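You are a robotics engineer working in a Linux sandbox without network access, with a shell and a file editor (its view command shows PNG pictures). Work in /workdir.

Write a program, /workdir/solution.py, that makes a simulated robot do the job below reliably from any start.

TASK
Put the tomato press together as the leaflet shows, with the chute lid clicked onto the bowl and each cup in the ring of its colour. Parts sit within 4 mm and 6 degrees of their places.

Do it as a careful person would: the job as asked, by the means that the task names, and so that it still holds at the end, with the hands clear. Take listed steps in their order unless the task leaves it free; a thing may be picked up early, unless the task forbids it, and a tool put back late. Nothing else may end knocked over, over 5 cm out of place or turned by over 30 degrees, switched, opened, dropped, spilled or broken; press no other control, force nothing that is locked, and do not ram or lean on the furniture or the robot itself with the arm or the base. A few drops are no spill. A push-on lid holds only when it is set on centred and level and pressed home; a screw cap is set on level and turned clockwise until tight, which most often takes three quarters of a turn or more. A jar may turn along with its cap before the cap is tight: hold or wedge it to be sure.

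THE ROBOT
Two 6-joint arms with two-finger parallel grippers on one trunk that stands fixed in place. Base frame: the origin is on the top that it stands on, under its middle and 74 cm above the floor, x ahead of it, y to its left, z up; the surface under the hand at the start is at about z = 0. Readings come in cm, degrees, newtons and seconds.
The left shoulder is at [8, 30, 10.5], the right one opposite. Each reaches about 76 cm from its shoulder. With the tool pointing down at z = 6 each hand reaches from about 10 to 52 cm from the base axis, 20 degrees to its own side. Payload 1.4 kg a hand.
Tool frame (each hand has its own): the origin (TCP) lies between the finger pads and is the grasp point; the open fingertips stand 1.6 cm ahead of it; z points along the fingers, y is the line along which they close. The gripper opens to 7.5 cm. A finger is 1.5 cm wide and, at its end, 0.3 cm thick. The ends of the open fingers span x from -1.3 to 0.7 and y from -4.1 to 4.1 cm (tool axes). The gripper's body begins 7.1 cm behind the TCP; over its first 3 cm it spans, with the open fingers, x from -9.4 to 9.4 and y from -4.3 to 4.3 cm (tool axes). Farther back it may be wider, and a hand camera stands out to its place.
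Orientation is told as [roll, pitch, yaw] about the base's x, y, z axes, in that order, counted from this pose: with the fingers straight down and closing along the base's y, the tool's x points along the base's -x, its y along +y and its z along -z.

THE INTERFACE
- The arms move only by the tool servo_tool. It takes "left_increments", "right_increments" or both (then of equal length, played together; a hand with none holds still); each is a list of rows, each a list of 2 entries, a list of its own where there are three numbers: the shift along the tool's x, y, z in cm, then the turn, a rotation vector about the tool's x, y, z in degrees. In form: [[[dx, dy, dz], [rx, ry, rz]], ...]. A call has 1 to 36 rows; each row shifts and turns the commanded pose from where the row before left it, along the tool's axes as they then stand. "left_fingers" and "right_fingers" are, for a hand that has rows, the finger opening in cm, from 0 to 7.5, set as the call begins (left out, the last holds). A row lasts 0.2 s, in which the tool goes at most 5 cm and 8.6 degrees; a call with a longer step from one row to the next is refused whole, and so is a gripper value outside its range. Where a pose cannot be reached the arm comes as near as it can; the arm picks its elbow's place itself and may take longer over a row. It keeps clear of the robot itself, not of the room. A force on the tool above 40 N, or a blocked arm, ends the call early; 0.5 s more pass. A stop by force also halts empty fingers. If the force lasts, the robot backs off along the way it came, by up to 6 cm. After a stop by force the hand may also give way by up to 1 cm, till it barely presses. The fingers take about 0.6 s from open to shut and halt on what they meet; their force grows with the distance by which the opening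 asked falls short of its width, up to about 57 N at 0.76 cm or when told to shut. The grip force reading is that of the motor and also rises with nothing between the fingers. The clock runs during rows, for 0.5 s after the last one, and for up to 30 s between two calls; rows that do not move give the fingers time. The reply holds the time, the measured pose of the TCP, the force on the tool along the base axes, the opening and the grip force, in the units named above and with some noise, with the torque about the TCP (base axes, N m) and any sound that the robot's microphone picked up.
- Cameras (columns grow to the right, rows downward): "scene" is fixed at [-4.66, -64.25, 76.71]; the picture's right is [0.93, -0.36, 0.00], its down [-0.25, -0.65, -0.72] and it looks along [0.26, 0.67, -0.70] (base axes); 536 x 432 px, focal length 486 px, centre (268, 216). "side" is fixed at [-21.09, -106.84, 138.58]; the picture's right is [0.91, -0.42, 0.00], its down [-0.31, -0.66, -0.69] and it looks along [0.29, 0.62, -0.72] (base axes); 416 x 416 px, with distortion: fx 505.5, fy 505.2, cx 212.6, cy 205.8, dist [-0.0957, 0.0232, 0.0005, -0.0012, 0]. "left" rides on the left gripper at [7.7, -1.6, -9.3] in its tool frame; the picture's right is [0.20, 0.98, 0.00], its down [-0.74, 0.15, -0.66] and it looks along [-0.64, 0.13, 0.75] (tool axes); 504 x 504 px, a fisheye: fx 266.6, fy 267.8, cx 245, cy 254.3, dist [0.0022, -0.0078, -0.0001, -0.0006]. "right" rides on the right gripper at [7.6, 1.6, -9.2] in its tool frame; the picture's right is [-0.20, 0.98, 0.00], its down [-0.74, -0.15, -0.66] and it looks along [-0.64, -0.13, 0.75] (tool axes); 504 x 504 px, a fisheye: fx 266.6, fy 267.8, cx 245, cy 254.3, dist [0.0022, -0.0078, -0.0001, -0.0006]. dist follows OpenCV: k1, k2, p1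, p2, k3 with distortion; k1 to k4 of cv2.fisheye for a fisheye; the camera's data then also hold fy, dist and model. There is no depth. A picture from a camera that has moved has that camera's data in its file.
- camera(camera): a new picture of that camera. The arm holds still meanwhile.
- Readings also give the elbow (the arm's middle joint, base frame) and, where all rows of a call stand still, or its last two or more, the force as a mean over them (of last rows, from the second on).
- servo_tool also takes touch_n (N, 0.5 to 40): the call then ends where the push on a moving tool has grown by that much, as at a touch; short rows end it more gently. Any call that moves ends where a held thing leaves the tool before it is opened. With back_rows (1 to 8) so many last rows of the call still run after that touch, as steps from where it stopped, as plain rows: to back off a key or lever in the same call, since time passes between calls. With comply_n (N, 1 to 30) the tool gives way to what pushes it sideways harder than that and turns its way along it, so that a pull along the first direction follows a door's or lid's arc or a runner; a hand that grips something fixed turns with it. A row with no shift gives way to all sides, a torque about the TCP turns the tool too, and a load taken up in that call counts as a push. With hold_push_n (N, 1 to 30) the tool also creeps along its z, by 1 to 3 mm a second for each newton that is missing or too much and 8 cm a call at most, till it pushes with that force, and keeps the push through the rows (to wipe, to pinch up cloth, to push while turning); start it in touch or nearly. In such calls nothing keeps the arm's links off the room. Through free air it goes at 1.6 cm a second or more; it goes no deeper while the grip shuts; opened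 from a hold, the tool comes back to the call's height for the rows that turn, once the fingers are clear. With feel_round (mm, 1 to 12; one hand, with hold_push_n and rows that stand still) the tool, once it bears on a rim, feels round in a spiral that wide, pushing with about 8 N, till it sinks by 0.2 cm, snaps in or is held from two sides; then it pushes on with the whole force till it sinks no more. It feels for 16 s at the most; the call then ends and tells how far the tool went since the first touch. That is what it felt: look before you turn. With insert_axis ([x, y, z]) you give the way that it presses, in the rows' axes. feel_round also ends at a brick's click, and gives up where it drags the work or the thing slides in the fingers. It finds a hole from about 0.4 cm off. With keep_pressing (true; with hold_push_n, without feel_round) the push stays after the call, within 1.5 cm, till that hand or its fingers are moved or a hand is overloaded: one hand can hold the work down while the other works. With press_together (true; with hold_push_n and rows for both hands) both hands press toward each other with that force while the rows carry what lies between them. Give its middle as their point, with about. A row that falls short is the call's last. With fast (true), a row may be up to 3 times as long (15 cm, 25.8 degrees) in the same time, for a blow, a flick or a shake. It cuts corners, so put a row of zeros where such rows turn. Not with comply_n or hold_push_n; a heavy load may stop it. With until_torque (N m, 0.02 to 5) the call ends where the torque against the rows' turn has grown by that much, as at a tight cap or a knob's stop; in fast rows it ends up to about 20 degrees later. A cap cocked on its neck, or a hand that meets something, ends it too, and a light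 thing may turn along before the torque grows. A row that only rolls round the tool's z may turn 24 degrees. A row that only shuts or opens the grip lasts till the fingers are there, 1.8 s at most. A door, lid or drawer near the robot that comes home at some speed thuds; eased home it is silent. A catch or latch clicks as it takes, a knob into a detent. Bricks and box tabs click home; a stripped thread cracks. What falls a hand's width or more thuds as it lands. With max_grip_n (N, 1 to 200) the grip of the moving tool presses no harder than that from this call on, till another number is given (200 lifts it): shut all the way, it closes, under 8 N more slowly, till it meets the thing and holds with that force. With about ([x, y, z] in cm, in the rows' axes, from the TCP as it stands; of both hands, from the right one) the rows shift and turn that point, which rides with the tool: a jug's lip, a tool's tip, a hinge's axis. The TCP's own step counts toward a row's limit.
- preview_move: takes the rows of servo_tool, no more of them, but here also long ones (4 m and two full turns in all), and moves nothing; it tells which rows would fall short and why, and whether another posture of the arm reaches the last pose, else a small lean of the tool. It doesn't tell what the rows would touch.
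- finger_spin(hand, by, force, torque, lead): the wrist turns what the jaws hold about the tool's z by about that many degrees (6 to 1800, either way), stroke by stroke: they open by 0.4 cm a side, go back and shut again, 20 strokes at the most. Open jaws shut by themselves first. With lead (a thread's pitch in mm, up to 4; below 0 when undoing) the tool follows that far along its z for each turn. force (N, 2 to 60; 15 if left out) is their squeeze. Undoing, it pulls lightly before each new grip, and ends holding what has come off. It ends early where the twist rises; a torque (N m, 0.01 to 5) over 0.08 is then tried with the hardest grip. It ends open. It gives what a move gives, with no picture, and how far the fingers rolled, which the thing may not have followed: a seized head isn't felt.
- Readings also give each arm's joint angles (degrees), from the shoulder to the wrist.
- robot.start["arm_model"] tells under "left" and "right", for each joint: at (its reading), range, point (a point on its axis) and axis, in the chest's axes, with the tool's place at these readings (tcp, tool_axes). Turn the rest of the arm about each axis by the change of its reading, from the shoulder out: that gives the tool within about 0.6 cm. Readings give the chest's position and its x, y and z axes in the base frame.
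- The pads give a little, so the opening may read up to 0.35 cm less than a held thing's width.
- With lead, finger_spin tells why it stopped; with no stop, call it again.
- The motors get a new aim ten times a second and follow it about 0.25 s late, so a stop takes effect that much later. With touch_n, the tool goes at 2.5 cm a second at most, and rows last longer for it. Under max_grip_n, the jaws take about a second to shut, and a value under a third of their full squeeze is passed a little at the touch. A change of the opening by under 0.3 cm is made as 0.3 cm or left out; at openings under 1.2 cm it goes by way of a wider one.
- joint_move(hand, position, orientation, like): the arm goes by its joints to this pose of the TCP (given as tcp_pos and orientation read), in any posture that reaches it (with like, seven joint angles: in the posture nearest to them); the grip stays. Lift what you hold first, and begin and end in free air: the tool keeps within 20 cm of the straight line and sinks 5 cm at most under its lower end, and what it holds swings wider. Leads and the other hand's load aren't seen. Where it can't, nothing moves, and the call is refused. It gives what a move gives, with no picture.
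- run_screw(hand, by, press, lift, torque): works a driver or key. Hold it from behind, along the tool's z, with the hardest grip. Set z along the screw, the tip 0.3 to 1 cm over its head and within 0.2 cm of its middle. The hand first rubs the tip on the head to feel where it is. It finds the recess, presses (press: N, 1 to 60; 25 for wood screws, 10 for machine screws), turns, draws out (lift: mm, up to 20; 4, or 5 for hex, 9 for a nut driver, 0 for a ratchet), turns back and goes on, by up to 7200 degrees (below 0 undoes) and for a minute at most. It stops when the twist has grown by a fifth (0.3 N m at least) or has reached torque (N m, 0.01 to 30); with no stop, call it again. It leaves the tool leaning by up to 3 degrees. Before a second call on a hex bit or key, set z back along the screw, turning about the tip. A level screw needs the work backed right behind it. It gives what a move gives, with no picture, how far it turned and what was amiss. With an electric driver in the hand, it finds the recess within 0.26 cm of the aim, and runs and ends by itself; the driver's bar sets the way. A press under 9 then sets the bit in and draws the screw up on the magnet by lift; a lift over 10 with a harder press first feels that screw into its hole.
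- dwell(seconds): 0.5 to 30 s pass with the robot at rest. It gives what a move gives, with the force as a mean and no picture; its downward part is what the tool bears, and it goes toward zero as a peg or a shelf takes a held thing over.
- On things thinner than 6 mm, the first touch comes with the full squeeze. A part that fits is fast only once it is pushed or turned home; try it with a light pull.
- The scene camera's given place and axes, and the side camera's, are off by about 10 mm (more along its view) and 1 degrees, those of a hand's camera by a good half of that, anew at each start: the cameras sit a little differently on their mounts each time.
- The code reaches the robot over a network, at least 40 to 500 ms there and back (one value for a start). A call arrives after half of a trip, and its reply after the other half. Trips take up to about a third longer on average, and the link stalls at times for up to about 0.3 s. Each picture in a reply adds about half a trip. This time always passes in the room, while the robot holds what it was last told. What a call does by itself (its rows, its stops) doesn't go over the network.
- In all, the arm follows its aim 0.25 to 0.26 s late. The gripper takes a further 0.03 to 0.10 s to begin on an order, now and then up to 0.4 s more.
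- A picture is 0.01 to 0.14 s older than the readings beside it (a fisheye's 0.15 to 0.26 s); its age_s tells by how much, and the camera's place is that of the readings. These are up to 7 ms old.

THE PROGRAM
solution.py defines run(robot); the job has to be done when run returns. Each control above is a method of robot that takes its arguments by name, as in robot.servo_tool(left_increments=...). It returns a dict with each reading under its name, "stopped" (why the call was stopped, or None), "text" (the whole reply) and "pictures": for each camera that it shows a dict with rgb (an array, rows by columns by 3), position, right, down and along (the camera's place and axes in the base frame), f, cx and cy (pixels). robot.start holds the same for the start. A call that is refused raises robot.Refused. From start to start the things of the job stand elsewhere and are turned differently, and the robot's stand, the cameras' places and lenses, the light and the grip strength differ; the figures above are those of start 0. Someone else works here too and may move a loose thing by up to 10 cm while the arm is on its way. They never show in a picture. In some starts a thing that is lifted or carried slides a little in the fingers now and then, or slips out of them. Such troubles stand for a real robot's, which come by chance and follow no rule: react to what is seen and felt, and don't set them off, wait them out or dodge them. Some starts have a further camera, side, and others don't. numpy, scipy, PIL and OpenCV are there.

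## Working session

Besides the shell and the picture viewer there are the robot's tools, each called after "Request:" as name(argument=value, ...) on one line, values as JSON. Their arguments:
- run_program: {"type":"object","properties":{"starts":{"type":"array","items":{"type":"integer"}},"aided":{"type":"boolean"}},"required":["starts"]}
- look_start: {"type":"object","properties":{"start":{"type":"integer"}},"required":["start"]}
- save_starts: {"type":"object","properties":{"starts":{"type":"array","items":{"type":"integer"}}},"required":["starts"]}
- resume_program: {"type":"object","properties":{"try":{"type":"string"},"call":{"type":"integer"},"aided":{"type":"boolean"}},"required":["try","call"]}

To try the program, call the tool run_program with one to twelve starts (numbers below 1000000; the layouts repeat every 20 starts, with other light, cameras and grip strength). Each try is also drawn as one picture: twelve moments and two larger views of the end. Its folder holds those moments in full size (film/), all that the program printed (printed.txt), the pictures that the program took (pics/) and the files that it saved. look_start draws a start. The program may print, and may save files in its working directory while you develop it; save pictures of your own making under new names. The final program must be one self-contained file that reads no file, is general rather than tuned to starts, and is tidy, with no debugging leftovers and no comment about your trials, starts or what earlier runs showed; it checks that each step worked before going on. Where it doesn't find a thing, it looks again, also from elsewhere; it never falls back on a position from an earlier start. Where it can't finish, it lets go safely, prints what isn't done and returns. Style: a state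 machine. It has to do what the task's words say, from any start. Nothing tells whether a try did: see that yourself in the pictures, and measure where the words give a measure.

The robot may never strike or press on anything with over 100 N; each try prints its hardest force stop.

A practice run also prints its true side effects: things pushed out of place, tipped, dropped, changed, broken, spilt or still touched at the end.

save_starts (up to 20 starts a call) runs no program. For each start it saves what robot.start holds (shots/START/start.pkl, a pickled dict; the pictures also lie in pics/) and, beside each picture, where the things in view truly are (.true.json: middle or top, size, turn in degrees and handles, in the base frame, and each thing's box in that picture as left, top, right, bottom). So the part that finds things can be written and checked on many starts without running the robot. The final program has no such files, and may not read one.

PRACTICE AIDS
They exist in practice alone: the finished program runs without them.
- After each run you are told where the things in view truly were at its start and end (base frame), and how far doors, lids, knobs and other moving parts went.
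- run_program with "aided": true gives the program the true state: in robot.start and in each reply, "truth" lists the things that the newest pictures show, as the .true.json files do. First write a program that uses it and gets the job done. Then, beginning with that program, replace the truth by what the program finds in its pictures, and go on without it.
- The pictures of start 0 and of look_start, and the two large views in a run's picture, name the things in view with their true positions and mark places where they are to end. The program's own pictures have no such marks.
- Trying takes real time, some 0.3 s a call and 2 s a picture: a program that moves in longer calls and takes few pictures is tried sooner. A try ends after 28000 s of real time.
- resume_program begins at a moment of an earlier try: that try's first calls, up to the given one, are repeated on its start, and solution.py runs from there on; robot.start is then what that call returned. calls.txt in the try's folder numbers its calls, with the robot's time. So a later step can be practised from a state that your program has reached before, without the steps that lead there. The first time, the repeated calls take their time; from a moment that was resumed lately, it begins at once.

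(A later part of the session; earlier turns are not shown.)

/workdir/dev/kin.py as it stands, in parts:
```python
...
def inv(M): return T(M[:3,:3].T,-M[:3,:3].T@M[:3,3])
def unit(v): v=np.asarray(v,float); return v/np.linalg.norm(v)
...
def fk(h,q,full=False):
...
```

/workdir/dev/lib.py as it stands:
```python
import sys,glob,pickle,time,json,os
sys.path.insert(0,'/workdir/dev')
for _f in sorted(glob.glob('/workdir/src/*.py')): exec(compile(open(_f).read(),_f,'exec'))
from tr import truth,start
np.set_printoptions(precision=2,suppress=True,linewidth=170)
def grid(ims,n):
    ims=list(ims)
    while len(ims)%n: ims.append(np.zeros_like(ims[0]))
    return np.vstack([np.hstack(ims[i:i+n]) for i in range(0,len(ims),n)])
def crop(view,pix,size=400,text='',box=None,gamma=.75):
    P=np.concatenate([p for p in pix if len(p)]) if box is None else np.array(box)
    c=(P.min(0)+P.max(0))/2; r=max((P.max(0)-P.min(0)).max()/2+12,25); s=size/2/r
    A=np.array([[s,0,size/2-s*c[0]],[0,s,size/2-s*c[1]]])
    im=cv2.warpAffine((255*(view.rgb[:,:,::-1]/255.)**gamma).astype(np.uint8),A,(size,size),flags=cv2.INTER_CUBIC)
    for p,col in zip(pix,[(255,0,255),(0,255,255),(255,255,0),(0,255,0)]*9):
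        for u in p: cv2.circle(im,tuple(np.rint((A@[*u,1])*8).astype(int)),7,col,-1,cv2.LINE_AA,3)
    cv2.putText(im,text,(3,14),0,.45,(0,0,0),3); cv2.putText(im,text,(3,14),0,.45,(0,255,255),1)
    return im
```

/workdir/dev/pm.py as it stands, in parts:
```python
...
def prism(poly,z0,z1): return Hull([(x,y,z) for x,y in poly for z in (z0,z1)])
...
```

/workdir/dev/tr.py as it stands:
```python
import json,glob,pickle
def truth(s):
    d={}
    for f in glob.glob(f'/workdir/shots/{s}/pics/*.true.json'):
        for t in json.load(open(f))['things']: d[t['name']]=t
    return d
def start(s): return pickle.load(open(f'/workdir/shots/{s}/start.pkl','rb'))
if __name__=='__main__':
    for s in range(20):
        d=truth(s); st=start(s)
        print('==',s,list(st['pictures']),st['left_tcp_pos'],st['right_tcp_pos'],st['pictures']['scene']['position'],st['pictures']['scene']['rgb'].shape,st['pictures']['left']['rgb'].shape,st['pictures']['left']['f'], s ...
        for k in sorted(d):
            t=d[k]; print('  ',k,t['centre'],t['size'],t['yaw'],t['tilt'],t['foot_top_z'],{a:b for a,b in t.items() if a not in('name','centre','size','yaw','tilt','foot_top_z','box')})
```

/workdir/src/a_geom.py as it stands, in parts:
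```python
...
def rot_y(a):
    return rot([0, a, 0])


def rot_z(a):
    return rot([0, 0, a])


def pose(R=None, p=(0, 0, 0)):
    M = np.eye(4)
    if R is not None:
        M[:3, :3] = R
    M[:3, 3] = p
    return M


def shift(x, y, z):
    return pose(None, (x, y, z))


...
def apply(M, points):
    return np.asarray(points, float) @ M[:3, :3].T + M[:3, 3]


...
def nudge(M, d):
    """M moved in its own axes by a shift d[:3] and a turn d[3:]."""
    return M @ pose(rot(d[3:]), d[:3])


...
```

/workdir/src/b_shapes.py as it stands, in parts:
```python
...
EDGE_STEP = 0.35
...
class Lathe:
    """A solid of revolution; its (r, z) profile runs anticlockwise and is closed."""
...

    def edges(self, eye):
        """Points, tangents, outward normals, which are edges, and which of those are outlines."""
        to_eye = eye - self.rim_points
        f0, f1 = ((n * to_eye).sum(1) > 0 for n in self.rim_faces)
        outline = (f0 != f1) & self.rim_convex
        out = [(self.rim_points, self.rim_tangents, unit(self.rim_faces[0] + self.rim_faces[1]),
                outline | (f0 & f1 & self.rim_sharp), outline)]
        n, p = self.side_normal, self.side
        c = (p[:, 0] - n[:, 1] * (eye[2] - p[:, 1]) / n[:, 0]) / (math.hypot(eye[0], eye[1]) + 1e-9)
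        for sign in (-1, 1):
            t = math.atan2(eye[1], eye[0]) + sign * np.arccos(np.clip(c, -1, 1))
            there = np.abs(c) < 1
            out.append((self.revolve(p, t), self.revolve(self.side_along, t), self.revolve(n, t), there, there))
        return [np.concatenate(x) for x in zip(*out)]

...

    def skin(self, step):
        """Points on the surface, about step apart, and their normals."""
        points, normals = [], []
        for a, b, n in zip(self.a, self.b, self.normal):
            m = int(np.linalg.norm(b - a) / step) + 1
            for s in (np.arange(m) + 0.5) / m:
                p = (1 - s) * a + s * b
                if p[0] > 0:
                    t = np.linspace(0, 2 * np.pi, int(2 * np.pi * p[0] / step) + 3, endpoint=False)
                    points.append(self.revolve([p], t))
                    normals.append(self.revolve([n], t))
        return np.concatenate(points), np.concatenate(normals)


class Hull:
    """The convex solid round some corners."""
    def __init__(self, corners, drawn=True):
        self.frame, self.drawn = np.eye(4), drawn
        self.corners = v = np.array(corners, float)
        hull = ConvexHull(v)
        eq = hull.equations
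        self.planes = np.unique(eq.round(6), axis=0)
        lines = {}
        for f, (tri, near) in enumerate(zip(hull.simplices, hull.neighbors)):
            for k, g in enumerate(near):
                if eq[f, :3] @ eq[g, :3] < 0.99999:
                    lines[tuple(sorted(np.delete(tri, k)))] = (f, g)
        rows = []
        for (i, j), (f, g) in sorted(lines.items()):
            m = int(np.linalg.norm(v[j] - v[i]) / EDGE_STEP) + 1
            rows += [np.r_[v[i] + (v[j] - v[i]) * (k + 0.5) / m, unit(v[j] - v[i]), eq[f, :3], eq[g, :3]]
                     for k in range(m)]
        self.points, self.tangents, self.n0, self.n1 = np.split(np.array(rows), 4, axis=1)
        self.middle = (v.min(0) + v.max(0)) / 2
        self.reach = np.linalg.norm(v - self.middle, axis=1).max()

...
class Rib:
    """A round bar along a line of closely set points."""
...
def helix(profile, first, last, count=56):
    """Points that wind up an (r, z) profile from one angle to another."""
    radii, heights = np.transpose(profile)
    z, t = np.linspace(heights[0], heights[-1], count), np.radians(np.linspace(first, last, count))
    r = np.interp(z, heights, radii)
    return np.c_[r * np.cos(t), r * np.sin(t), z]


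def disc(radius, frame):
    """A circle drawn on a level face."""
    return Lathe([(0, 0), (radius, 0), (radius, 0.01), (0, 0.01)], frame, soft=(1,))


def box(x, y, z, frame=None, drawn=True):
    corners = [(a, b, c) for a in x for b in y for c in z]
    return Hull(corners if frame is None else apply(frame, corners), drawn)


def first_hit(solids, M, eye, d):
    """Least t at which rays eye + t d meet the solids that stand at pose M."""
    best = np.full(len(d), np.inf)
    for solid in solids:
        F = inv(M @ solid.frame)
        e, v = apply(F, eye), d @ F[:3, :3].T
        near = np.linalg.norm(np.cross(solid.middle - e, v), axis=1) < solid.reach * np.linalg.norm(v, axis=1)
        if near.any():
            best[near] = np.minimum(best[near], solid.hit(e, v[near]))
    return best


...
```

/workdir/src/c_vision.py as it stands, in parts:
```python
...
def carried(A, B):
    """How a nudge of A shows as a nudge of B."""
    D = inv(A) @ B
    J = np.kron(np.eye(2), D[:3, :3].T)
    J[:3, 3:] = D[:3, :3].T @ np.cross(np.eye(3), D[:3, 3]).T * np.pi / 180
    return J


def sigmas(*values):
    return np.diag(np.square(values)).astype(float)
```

View /workdir/out/a.png

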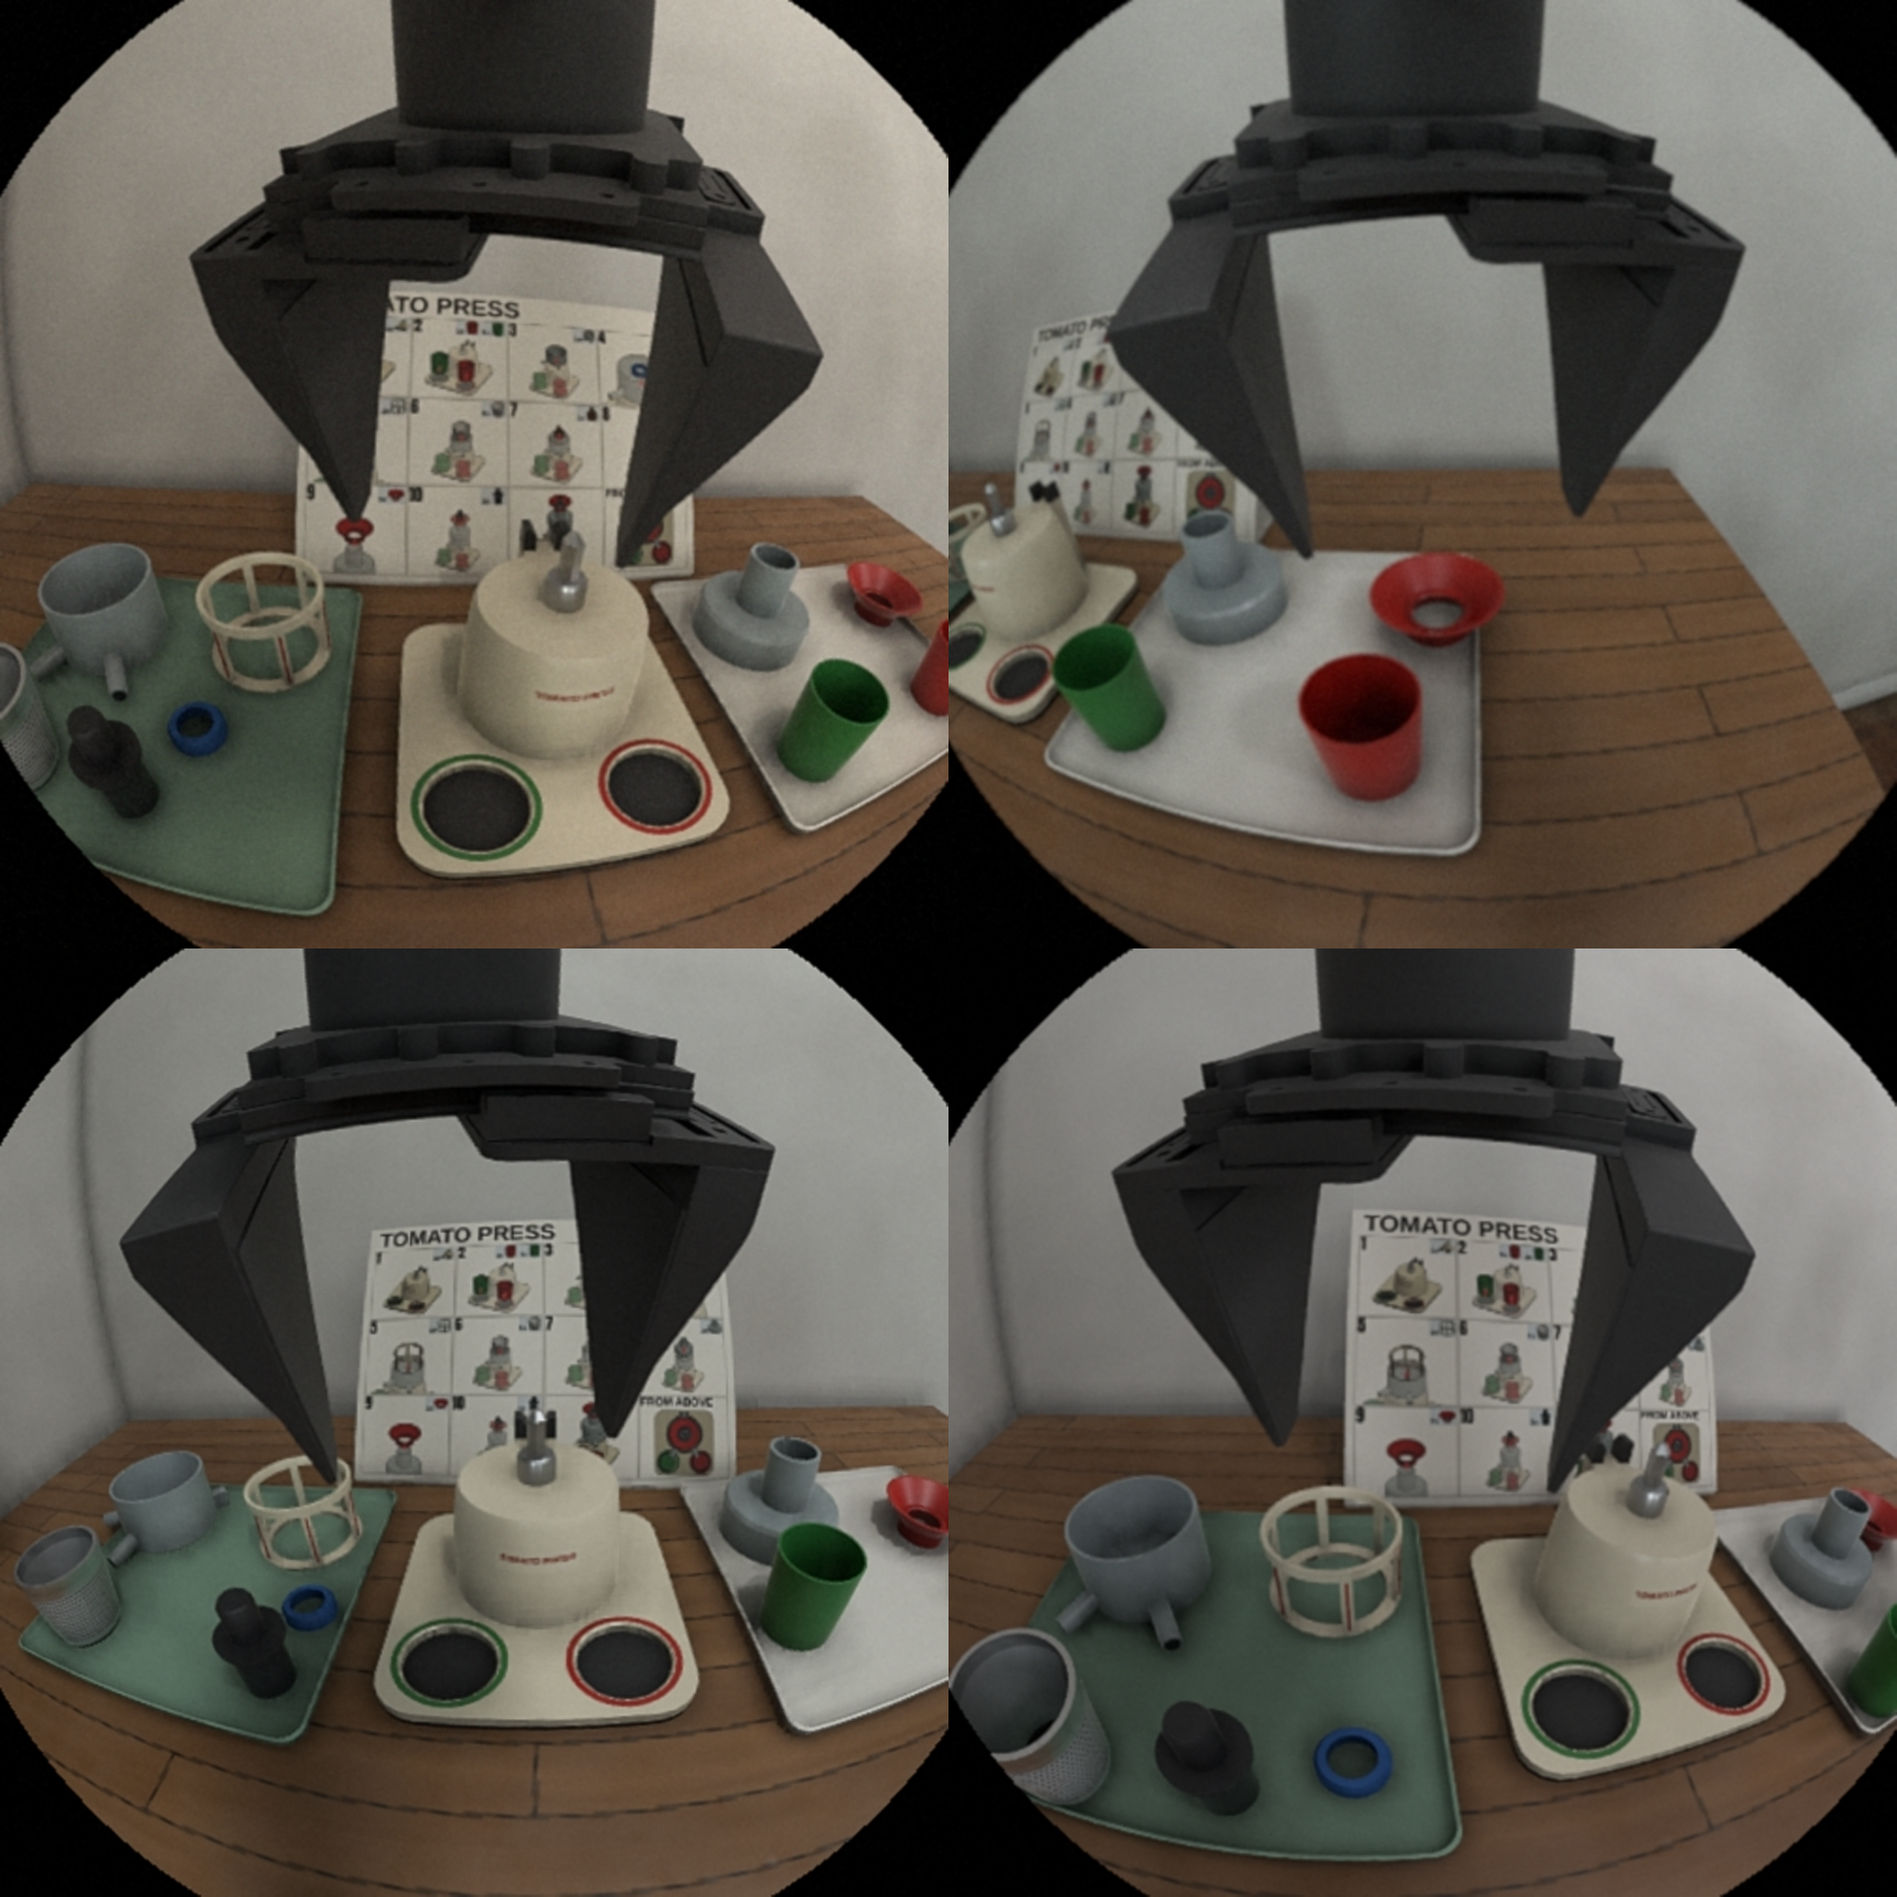

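```bash
cd /workdir; python3 - <<'EOF'
s=open('src/b_shapes.py').read()
s=s.replace('''    def skin(self, step):
        """Points on the surface, about step apart, and their normals."""''','''    def distance(self, points):
        """How far the points lie outside the solid."""
        r, z = np.hypot(points[:, :1], points[:, 1:2]) - self.a[:, 0], points[:, 2:] - self.a[:, 1]
        dr, dz = (self.b - self.a).T
        s = np.clip((r * dr + z * dz) / (dr * dr + dz * dz), 0, 1)
        off = np.hypot(r - s * dr, z - s * dz)[:, self.a[:, 0] + self.b[:, 0] > 0].min(1)
        crossings = (((z > 0) != (z > dz)) & (r < dr * z / (dz + 1e-12))).sum(1)
        return np.where(crossings % 2, -off, off)

    def skin(self, step):
        """Points on the surface, about step apart, and their normals."""''')
s=s.replace('''    def skin(self, step):
        k = max(1, int(step / EDGE_STEP))
        return self.points[::k], unit(self.n0 + self.n1)[::k]
''','''    def distance(self, points):
        return (points @ self.planes[:, :3].T + self.planes[:, 3]).max(1)

    def skin(self, step):
        sides = self.facets[:, 1:] - self.facets[:, :1]
        areas = np.linalg.norm(np.cross(sides[:, 0], sides[:, 1]), axis=1) / 2
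        rng, count = np.random.default_rng(0), int(areas.sum() / step ** 2) + 4
        k = rng.choice(len(areas), count, p=areas / areas.sum())
        return np.einsum("ni,nij->nj", rng.dirichlet(np.ones(3), count), self.facets[k]), self.facet_normals[k]
''')
s=s.replace('''        self.corners = v = np.array(corners, float)
        hull = ConvexHull(v)
        eq = hull.equations
''','''        v = np.array(corners, float)
        hull = ConvexHull(v)
        eq = hull.equations
        self.facets, self.facet_normals = v[hull.simplices], eq[:, :3]
''')
s=s.replace('''    def skin(self, step):
        line = self.line[''','''    def distance(self, points):
        return np.linalg.norm(points[:, None] - self.line[::2], axis=2).min(1) - self.radius

    def skin(self, step):
        line = self.line[''')
s=s.replace('''def first_hit(''','''def prism(corners, z):
    return Hull([(x, y, h) for x, y in corners for h in z])


def rounded(x, y, radius, steps):
    """The corners of a rectangle of these half sizes whose own corners are rounded."""
    return [(sx * (x - radius) + radius * math.cos(a), sy * (y - radius) + radius * math.sin(a))
            for k, (sx, sy) in enumerate([(1, 1), (-1, 1), (-1, -1), (1, -1)])
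            for a in np.radians(np.linspace(90 * k, 90 * k + 90, steps + 1))]


def distance_to(solids, M, points, far):
    """How far the points lie outside the solids that stand at pose M, up to far."""
    best = np.full(len(points), float(far))
    for solid in solids:
        local = apply(inv(M @ solid.frame), points)
        near = ((local - solid.middle) ** 2).sum(1) < (solid.reach + far) ** 2
        if near.any():
            best[near] = np.minimum(best[near], solid.distance(local[near]))
    return best


def skin_of(solids, step):
    skins = [(solid.frame, *solid.skin(step)) for solid in solids]
    return (np.concatenate([apply(F, p) for F, p, _ in skins]),
            np.concatenate([n @ F[:3, :3].T for F, _, n in skins]))


def first_hit(''')
open('src/b_shapes.py','w').write(s)
EOF
cat > src/d_parts.py <<'EOF'
# ---------------------------------------------------------------- the things of the job
# Each has its origin in the middle of its foot. The base has its own on the shaft's axis, y toward the posts.

RING = np.array([5.77, -9.43, 1.26])


def base_shape():
    housing = [(0, 1.26), (6.49, 1.26), (5.92, 8.86), (5.55, 9.9), (1.38, 9.9), (1.38, 11.5), (1.18, 11.72),
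               (0.63, 11.72), (0.63, 14.34), (0.27, 15.0), (0, 15.0)]
    solids = [Lathe(housing, soft=(2, 5, 6)),
              prism([(x, y - 3.0) for x, y in rounded(10.55, 11.05, 3.14, 4)], (0.45, 1.26))]
    for s in (-1, 1):
        solids += [disc(r, pose(None, RING * [s, 1, 1])) for r in (3.9, 3.49, 3.23)]
        solids.append(box((0.74 * s, 1.69 * s), (5.93, 7.59), (9.92, 11.68)))
    return solids + [box((-1.7, 1.7), (5.5, 7.6), (1.26, 9.9), drawn=False)]


def cup_shape():
    return [Lathe([(0, 0), (2.88, 0), (3.03, 0.15), (3.36, 7.0), (3.16, 7.0), (2.86, 0.33), (0, 0.33)], soft=(1, 2))]


def bowl_shape():
    wall = [(1.46, 0), (5.27, 0), (5.5, 0.23), (5.5, 6.2), (5.15, 6.2), (5.15, 0.5), (1.46, 0.5)]
    spouts = [Lathe([(0, 0), (0.66, 0), (0.66, 3.73), (0, 3.73)],
                    pose(rot_z(a)) @ pose(rot_y(100.3), (5.4, 0, 1.75)), soft=(1,)) for a in (-122, -58)]
    return [Lathe(wall, soft=(1, 2)), *spouts, box((-0.55, 0.55), (5.45, 7.2), (0.2, 1.5))]


def seal_shape():
    return [Lathe([(1.45, 0), (2.22, 0), (2.2, 0.8), (1.99, 1.15), (1.45, 1.15)], soft=(2,))]


def cage_shape():
    rings = [Lathe([(4.58, 5.56), (4.97, 5.56), (4.97, 6.38), (4.58, 6.38)]),
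             Lathe([(3.97, 0), (5.07, 0), (5.07, 0.47), (3.97, 0.47)])]
    return rings + [box((4.56, 4.89), (-0.38, 0.38), (0.47, 5.56), pose(rot_z(a))) for a in range(0, 360, 60)]


def sieve_shape():
    return [Lathe([(2.47, 0), (3.08, 0), (3.08, 0.42), (3.41, 0.42), (4.38, 6.65), (4.43, 6.65), (4.43, 7.6),
                   (4.01, 7.6), (4.01, 6.65), (3.08, 0.43), (2.47, 0.43)], soft=(4, 5))]


def auger_shape():
    core = [(0, 0), (2.42, 0), (2.41, 3.0), (1.71, 4.62), (0.76, 4.99), (0.76, 7.3), (0.66, 7.4), (0, 7.4)]
    flights = [Rib(helix([(2.62, 0.6), (2.61, 3.0), (2.02, 4.18)], a - 418, a), 0.27) for a in (107, 287)]
    return [Lathe(core, soft=(2, 5)), *flights]


def lid_shape():
    return [Lathe([(5.53, 0), (5.8, 0), (5.78, 3.03), (5.46, 3.45), (2.43, 3.45), (2.43, 8.5), (2.03, 8.5),
                   (2.03, 3.1), (5.53, 2.8)], hard=(2, 3))]


def funnel_shape():
    return [Lathe([(2.55, 0), (2.85, 0), (2.85, 1.33), (5.38, 3.6), (4.98, 3.6), (2.81, 1.58), (2.12, 1.58),
                   (2.12, 1.28), (2.55, 1.28)])]


def pusher_shape():
    return [Lathe([(0, 0), (1.62, 0), (1.92, 0.3), (1.92, 4.59), (2.53, 4.59), (2.53, 4.99), (1.28, 4.99),
                   (1.28, 7.66), (1.04, 7.9), (0, 7.9)], soft=(1, 2, 7, 8))]


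def tray_shape():
    outer, inner = rounded(15.3, 15.3, 2.0, 1), rounded(14.85, 14.85, 1.7, 1)
    rim = [prism([outer[k - 1], outer[k], inner[k], inner[k - 1]], (0.2, 1.2)) for k in range(len(outer))]
    return rim + [box((-14.3, 14.3), (-14.3, 14.3), (0, 0.3), drawn=False)]


def leaflet_shape():
    return [Hull([(x, y, z) for x in (-21, 21) for y, z in ((-9.65, 0), (3.8, 26.5), (4.0, 26.4), (-9.3, 0))])]


def finger_shape(width):
    """The gripper in tool axes at this opening; only the fingers' long edges and tips are drawn."""
    solids = [box((-9, 0.1), (-4.6, 4.6), (-20, -6.3), drawn=False)]
    for s in (-1, 1):
        tip, kink, knee = ([(x, s * (width / 2 + y), z) for x in xs for y in ys] for xs, ys, z in FINGER)
        for piece in (Hull(tip + kink), Hull(kink + knee)):
            piece.keep_edges((np.abs(piece.tangents[:, 2]) > 0.1) | (piece.points[:, 2] > 1))
            solids.append(piece)
        solids.append(box((-6, 0.7), (s * (width / 2 + 0.2), s * (width / 2 + 2.3)), (-7.5, -4.86), drawn=False))
    return solids


FINGER = (((0.48, -0.74), (0, 0.25), 1.6), ((0.65, -3.12), (0.07, 0.64), -1.25), ((0.7, -6.0), (0.23, 2.09), -4.85))
EOF
python3 - <<'EOF'
s=open('/workdir/src/b_shapes.py').read()
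s=s.replace('''    def edges(self, eye):
        f0, f1 = ((n * (eye - self.points))''','''    def keep_edges(self, which):
        self.points, self.tangents, self.n0, self.n1 = (v[which] for v in (self.points, self.tangents, self.n0, self.n1))

    def edges(self, eye):
        f0, f1 = ((n * (eye - self.points))''')
open('/workdir/src/b_shapes.py','w').write(s)
EOF
cat > src/e_kin.py <<'EOF'
# ---------------------------------------------------------------- arm kinematics, for arrays of postures

SIDES = {"left": 1, "right": -1}
LOW = np.array([-110.0, -33, 26, -86, 12, -116])
HIGH = np.array([125.0, 100, 142, 87, 168, 116])
JOINT_AXES = (2, 1, 1, 1, 0, 2)
JOINT_ZEROS = np.array([0, 0, 90, 90, 90, 0])
UPPER_ARM, FOREARM, WRIST = 26.4, (24.5, 0, 6), 7.4
WRIST_TO_TOOL = pose(TOOL_DOWN, (-4.4, 0, -16.63))


def spin(axis, degrees):
    """Poses that turn about the x, y or z axis by these angles."""
    a = np.radians(degrees)
    M = np.broadcast_to(np.eye(4), np.shape(a) + (4, 4)).copy()
    i, j = (axis + 1) % 3, (axis + 2) % 3
    M[..., i, i] = M[..., j, j] = np.cos(a)
    M[..., j, i], M[..., i, j] = np.sin(a), -np.sin(a)
    return M


def joint_signs(side):
    return np.array([-side, 1, 1, 1, side, side])


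def link_frames(side, q):
    """The frame after each of the six joints, and last that of the tool."""
    links = ((6, 30 * side, 10.5), (2, 0, 0), (0, 0, UPPER_ARM), FOREARM, (0, 0, -WRIST), (0, 0, 0))
    angles, M, frames = (np.asarray(q, float) - JOINT_ZEROS) * joint_signs(side), np.eye(4), []
    for k, link in enumerate(links):
        M = M @ shift(*link) @ spin(JOINT_AXES[k], angles[..., k])
        frames.append(M)
    return frames + [M @ WRIST_TO_TOOL]


def forward(side, q):
    return link_frames(side, q)[-1]


def inverse(side, M):
    """Joint angles for these tool poses; the elbow is stretched out where they lie too far."""
    M = M @ inv(WRIST_TO_TOOL)
    x, y, z = np.moveaxis(M[..., :3, 3] - [6, 30 * side, 10.5], -1, 0)
    swing = np.arctan2(y, x)
    R = spin(2, -np.degrees(swing)) @ M
    pitch, roll = np.arctan2(R[..., 0, 2], R[..., 2, 2]), np.arctan2(R[..., 1, 0], R[..., 1, 1])
    lean = np.arcsin(np.clip(-R[..., 1, 2], -1, 1))
    r, z = np.hypot(x, y) - 2 + WRIST * np.sin(pitch), z + WRIST * np.cos(pitch)
    length, crook = math.hypot(FOREARM[0], FOREARM[2]), math.atan2(FOREARM[2], FOREARM[0])
    bend = np.arccos(np.clip((r * r + z * z - UPPER_ARM ** 2 - length ** 2) / (2 * UPPER_ARM * length), -1, 1))
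    shoulder = np.arctan2(r, z) - np.arctan2(length * np.sin(bend), UPPER_ARM + length * np.cos(bend))
    elbow = bend + crook - np.pi / 2
    angles = np.stack([swing, shoulder, elbow, pitch - shoulder - elbow, lean, roll], -1)
    return np.degrees(angles) * joint_signs(side) + JOINT_ZEROS


def leeway(q):
    """Degrees to the nearest joint limit."""
    return np.minimum(q - LOW, HIGH - q).min(-1)


def jacobian(side, q):
    """The tool's nudge for a degree of each joint, and how the hand's weight pulls on each."""
    *frames, tool = link_frames(side, q)
    signs, weight_at = joint_signs(side), apply(tool, (-4.4, 0, -11))
    J = np.array([carried(F, tool)[:, 3 + k] for F, k in zip(frames, JOINT_AXES)]).T * signs
    pull = np.array([np.cross(weight_at - F[:3, 3], -UP) @ F[:3, k] for F, k in zip(frames, JOINT_AXES)])
    return J, pull * signs


def gripper_balls(side, width):
    """Balls (x, y, z, radius) in tool axes that stand for the fingers, the gripper's body and its camera."""
    levels = np.array([[(x, width / 2 + y, z) for x in (xs[0], np.mean(xs), xs[1]) for y in ys] for xs, ys, z in FINGER])
    finger = np.concatenate([np.linspace(levels[0], levels[1], 4)[:-1], np.linspace(levels[1], levels[2], 4),
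                             [levels[2] + [0, 0.2, -1.5]]]).reshape(-1, 3)
    fingers = np.c_[np.r_[finger, finger * [1, -1, 1]], np.zeros(2 * len(finger))]
    body = [(x, y, -8.2, 1.7) for x in (-7.7, -4.4, -1.2) for y in (-3, 0, 3)]
    motor = [(-4.4, 0, z, 3.5) for z in (-11.5, -15)]
    camera = [(7.7, -1.6 * side, -9.6, 2.3), (5, -side, -11, 1.6), (2, -side / 2, -12, 1.6)]
    return np.r_[fingers, body, motor, camera]


LINK_BALLS = {1: [(0, 0, z, 4.2) for z in (0, 7, 14, 21, 26.4)],
              2: [(x, 0, 6, 4.2) for x in (5, 11.5, 18, 24.5)],
              4: [(0, 0, 0, 4.4), (0, 0, 4, 4.4)]}
EOF
cat > src/f_belief.py <<'EOF'
# ---------------------------------------------------------------- what is known of the arms and the things

FIT_FLOOR = sigmas(0.03, 0.03, 0.03, 0.15, 0.15, 0.15)
SLACK = sigmas(0.09, 0.09, 0.1, 0.25, 0.3, 0.25)
JOINTS, SAG, ROOT, FLANGE, PLAY, MOUNT = (slice(a, a + 6) for a in range(0, 36, 6))
ARM_SPREAD = np.r_[[1.0, 1.0, 1.2, 2.0, 2.0, 1.5], [1e-4, 0.02, 0.03, 0.08, 0.1, 1e-4], [0.6, 0.6, 0.3, 0.5, 0.5, 0.3],
                   [0.25, 0.25, 0.25, 0.8, 0.8, 0.8], np.sqrt(np.diag(SLACK)), [0.5, 0.5, 0.6, 0.5, 0.5, 0.5]]


class Belief:
    """A Kalman filter over small corrections to its members, each of which takes its own in by correct()."""

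    def __init__(self):
        self.cov, self.rows = np.zeros((0, 0)), {}

    def reset(self, member, spread):
        """From now on the member is known within this covariance, whatever is known of the others."""
        if member not in self.rows:
            self.rows[member] = len(self.cov) + np.arange(len(spread))
            self.cov = np.pad(self.cov, (0, len(spread)))
        self.fade(self.rows[member], 0.0, spread)

    def fade(self, rows, kept, added):
        self.cov[rows] *= kept
        self.cov[:, rows] *= kept
        self.cov[np.ix_(rows, rows)] += added

    def matrix(self, terms):
        H = np.zeros((6, len(self.cov)))
        for member, part in terms:
            H[:, self.rows[member]] += part
        return H

    def spread(self, terms):
        """The covariance of a sum of the members' corrections, each times its matrix."""
        H = self.matrix(terms)
        return H @ self.cov @ H.T + 1e-6 * np.eye(6)

    def learn(self, terms, expected, fit, floor=FIT_FLOOR):
        """Takes in a fit of a pose that was expected elsewhere, and whose nudge the terms make up."""
        H = self.matrix(terms)
        shared = self.cov @ H.T
        gain = shared @ np.linalg.inv(np.eye(6) + fit.info @ (H @ shared + floor))
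        correction = gain @ (fit.info @ gap(expected, fit.pose) + fit.pull)
        self.cov -= gain @ fit.info @ shared.T
        self.cov = (self.cov + self.cov.T) / 2
        for member, rows in self.rows.items():
            member.correct(correction[rows])


class ArmModel:
    """Where a tool and its camera truly are at given readings of the joints."""

    def __init__(self, name, belief):
        self.name, self.side, self.belief = name, SIDES[name], belief
        self.errors = np.zeros(len(ARM_SPREAD))
        belief.reset(self, sigmas(*ARM_SPREAD))
        s = self.side
        along = unit([-0.643, 0.1335 * s, 0.7542])
        right = unit(np.cross([-0.7385, 0.153 * s, -0.6565], along))
        self.drawn_mount = pose(np.array([right, np.cross(along, right), along]).T, (7.72, -1.58 * s, -9.3))
        self.root = shift(6, 30 * s, 0)
        self.q, self.width, self.seen_at = np.zeros(6), 7.5, np.zeros(6)

    def correct(self, change):
        self.errors += change

    def true_tool(self, q):
        e = self.errors
        tool = forward(self.side, q + e[JOINTS] + e[SAG] * jacobian(self.side, q)[1])
        return nudge(nudge(self.root, e[ROOT]) @ inv(self.root) @ tool, e[FLANGE] + e[PLAY])

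    def posture_for(self, tool):
        """The readings at which the tool truly has this pose."""
        q = inverse(self.side, tool)
        for _ in range(3):
            q = inverse(self.side, forward(self.side, q) @ inv(self.true_tool(q)) @ tool)
        return q

    @property
    def world(self):
        return self.true_tool(self.q)

    @property
    def mount(self):
        return nudge(self.drawn_mount, self.errors[MOUNT])

    @property
    def camera(self):
        return self.world @ self.mount

    def terms(self, M):
        """How the errors of the model move a pose M that rides with the tool."""
        (J, pull), tool = jacobian(self.side, self.q), self.world
        moves = np.c_[J, J * pull, carried(self.root, tool), np.eye(6), np.eye(6), np.zeros((6, 6))]
        return [(self, carried(tool, M) @ moves)]

    def mount_terms(self, M):
        """How the error of the camera's mount moves what is seen at pose M in its axes."""
        return [(self, np.c_[np.zeros((6, 30)), -carried(np.eye(4), M)])]

    def loosen(self):
        """Forgets as much of the joints' play as they may have changed it by since the last picture."""
        kept = 0.85 * math.exp(-np.linalg.norm(self.q - self.seen_at) / 40)
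        self.errors[PLAY] *= kept
        self.belief.fade(self.belief.rows[self][PLAY], kept, (1 - kept ** 2) * SLACK)
        self.seen_at = self.q


class Thing:
    """A thing of the job. Its pose is told in the axes of its holder: the table (None), the base or an arm.

    order is the number of turns about its axis that leave it looking the same, or 0 if it is round."""

    def __init__(self, name, solids, colour, order=0):
        self.name, self.solids, self.colour, self.order = name, solids, colour, order
        self.pose, self.holder = None, None
        self.points, self.normals = skin_of(solids, 1.2)
        self.radius = np.hypot(*self.points[:, :2].T).max()
        self.height = max(apply(s.frame, s.middle * [1, 1, 2])[2] for s in solids)

    def correct(self, change):
        if self.pose is not None:
            self.pose = nudge(self.pose, change)

    @property
    def world(self):
        return self.pose if self.holder is None else self.holder.world @ self.pose

    def terms(self, M):
        """How the errors of this thing and of its holder move a pose M that rides with it."""
        return [(self, carried(self.world, M))] + ([] if self.holder is None else self.holder.terms(M))
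EOF
cat > dev/t9.py <<'EOF'
from lib import *
import kin
q=np.array([20,10,95,60,80,30.])
for h,s in SIDES.items():
    print(np.abs(forward(s,q)-kin.fk(h,q)).max(), inverse(s,forward(s,np.array([q,q+5]))))
    J,p=jacobian(s,q); print(np.abs(J-np.array([gap(forward(s,q),forward(s,q+e*.001))*1000 for e in np.eye(6)]).T).max(),p)
    b=Belief(); a=ArmModel(h,b); a.q=q; T0=a.world; e=np.random.randn(36)*ARM_SPREAD*.01; H=a.terms(T0)[0][1]; a.errors+=e; print(gap(T0,a.world)*100,H@e*100)
    a.errors*=100; print(a.posture_for(a.world))
EOF
cd dev; python3 t9.py
```

```text
7.105427357601002e-15 [[ 20.  10.  95.  60.  80.  30.]
 [ 25.  15. 100.  65.  85.  35.]]
4.567234576258183e-06 [-0.   33.15 28.57  3.35  0.94 -0.  ]
[ 2.16 -1.56 -0.8   3.48  1.72  2.12] [ 2.16 -1.56 -0.8   3.48  1.72  2.12]
[20. 10. 95. 60. 80. 30.]
7.105427357601002e-15 [[ 20.  10.  95.  60.  80.  30.]
 [ 25.  15. 100.  65.  85.  35.]]
4.567234576258183e-06 [ 0.   33.15 28.57  3.35  0.94 -0.  ]
[ 2.23 -1.41  1.04  5.4   4.12 -0.8 ] [ 2.23 -1.41  1.05  5.4   4.12 -0.8 ]
[20. 10. 95. 60. 80. 30.]
```

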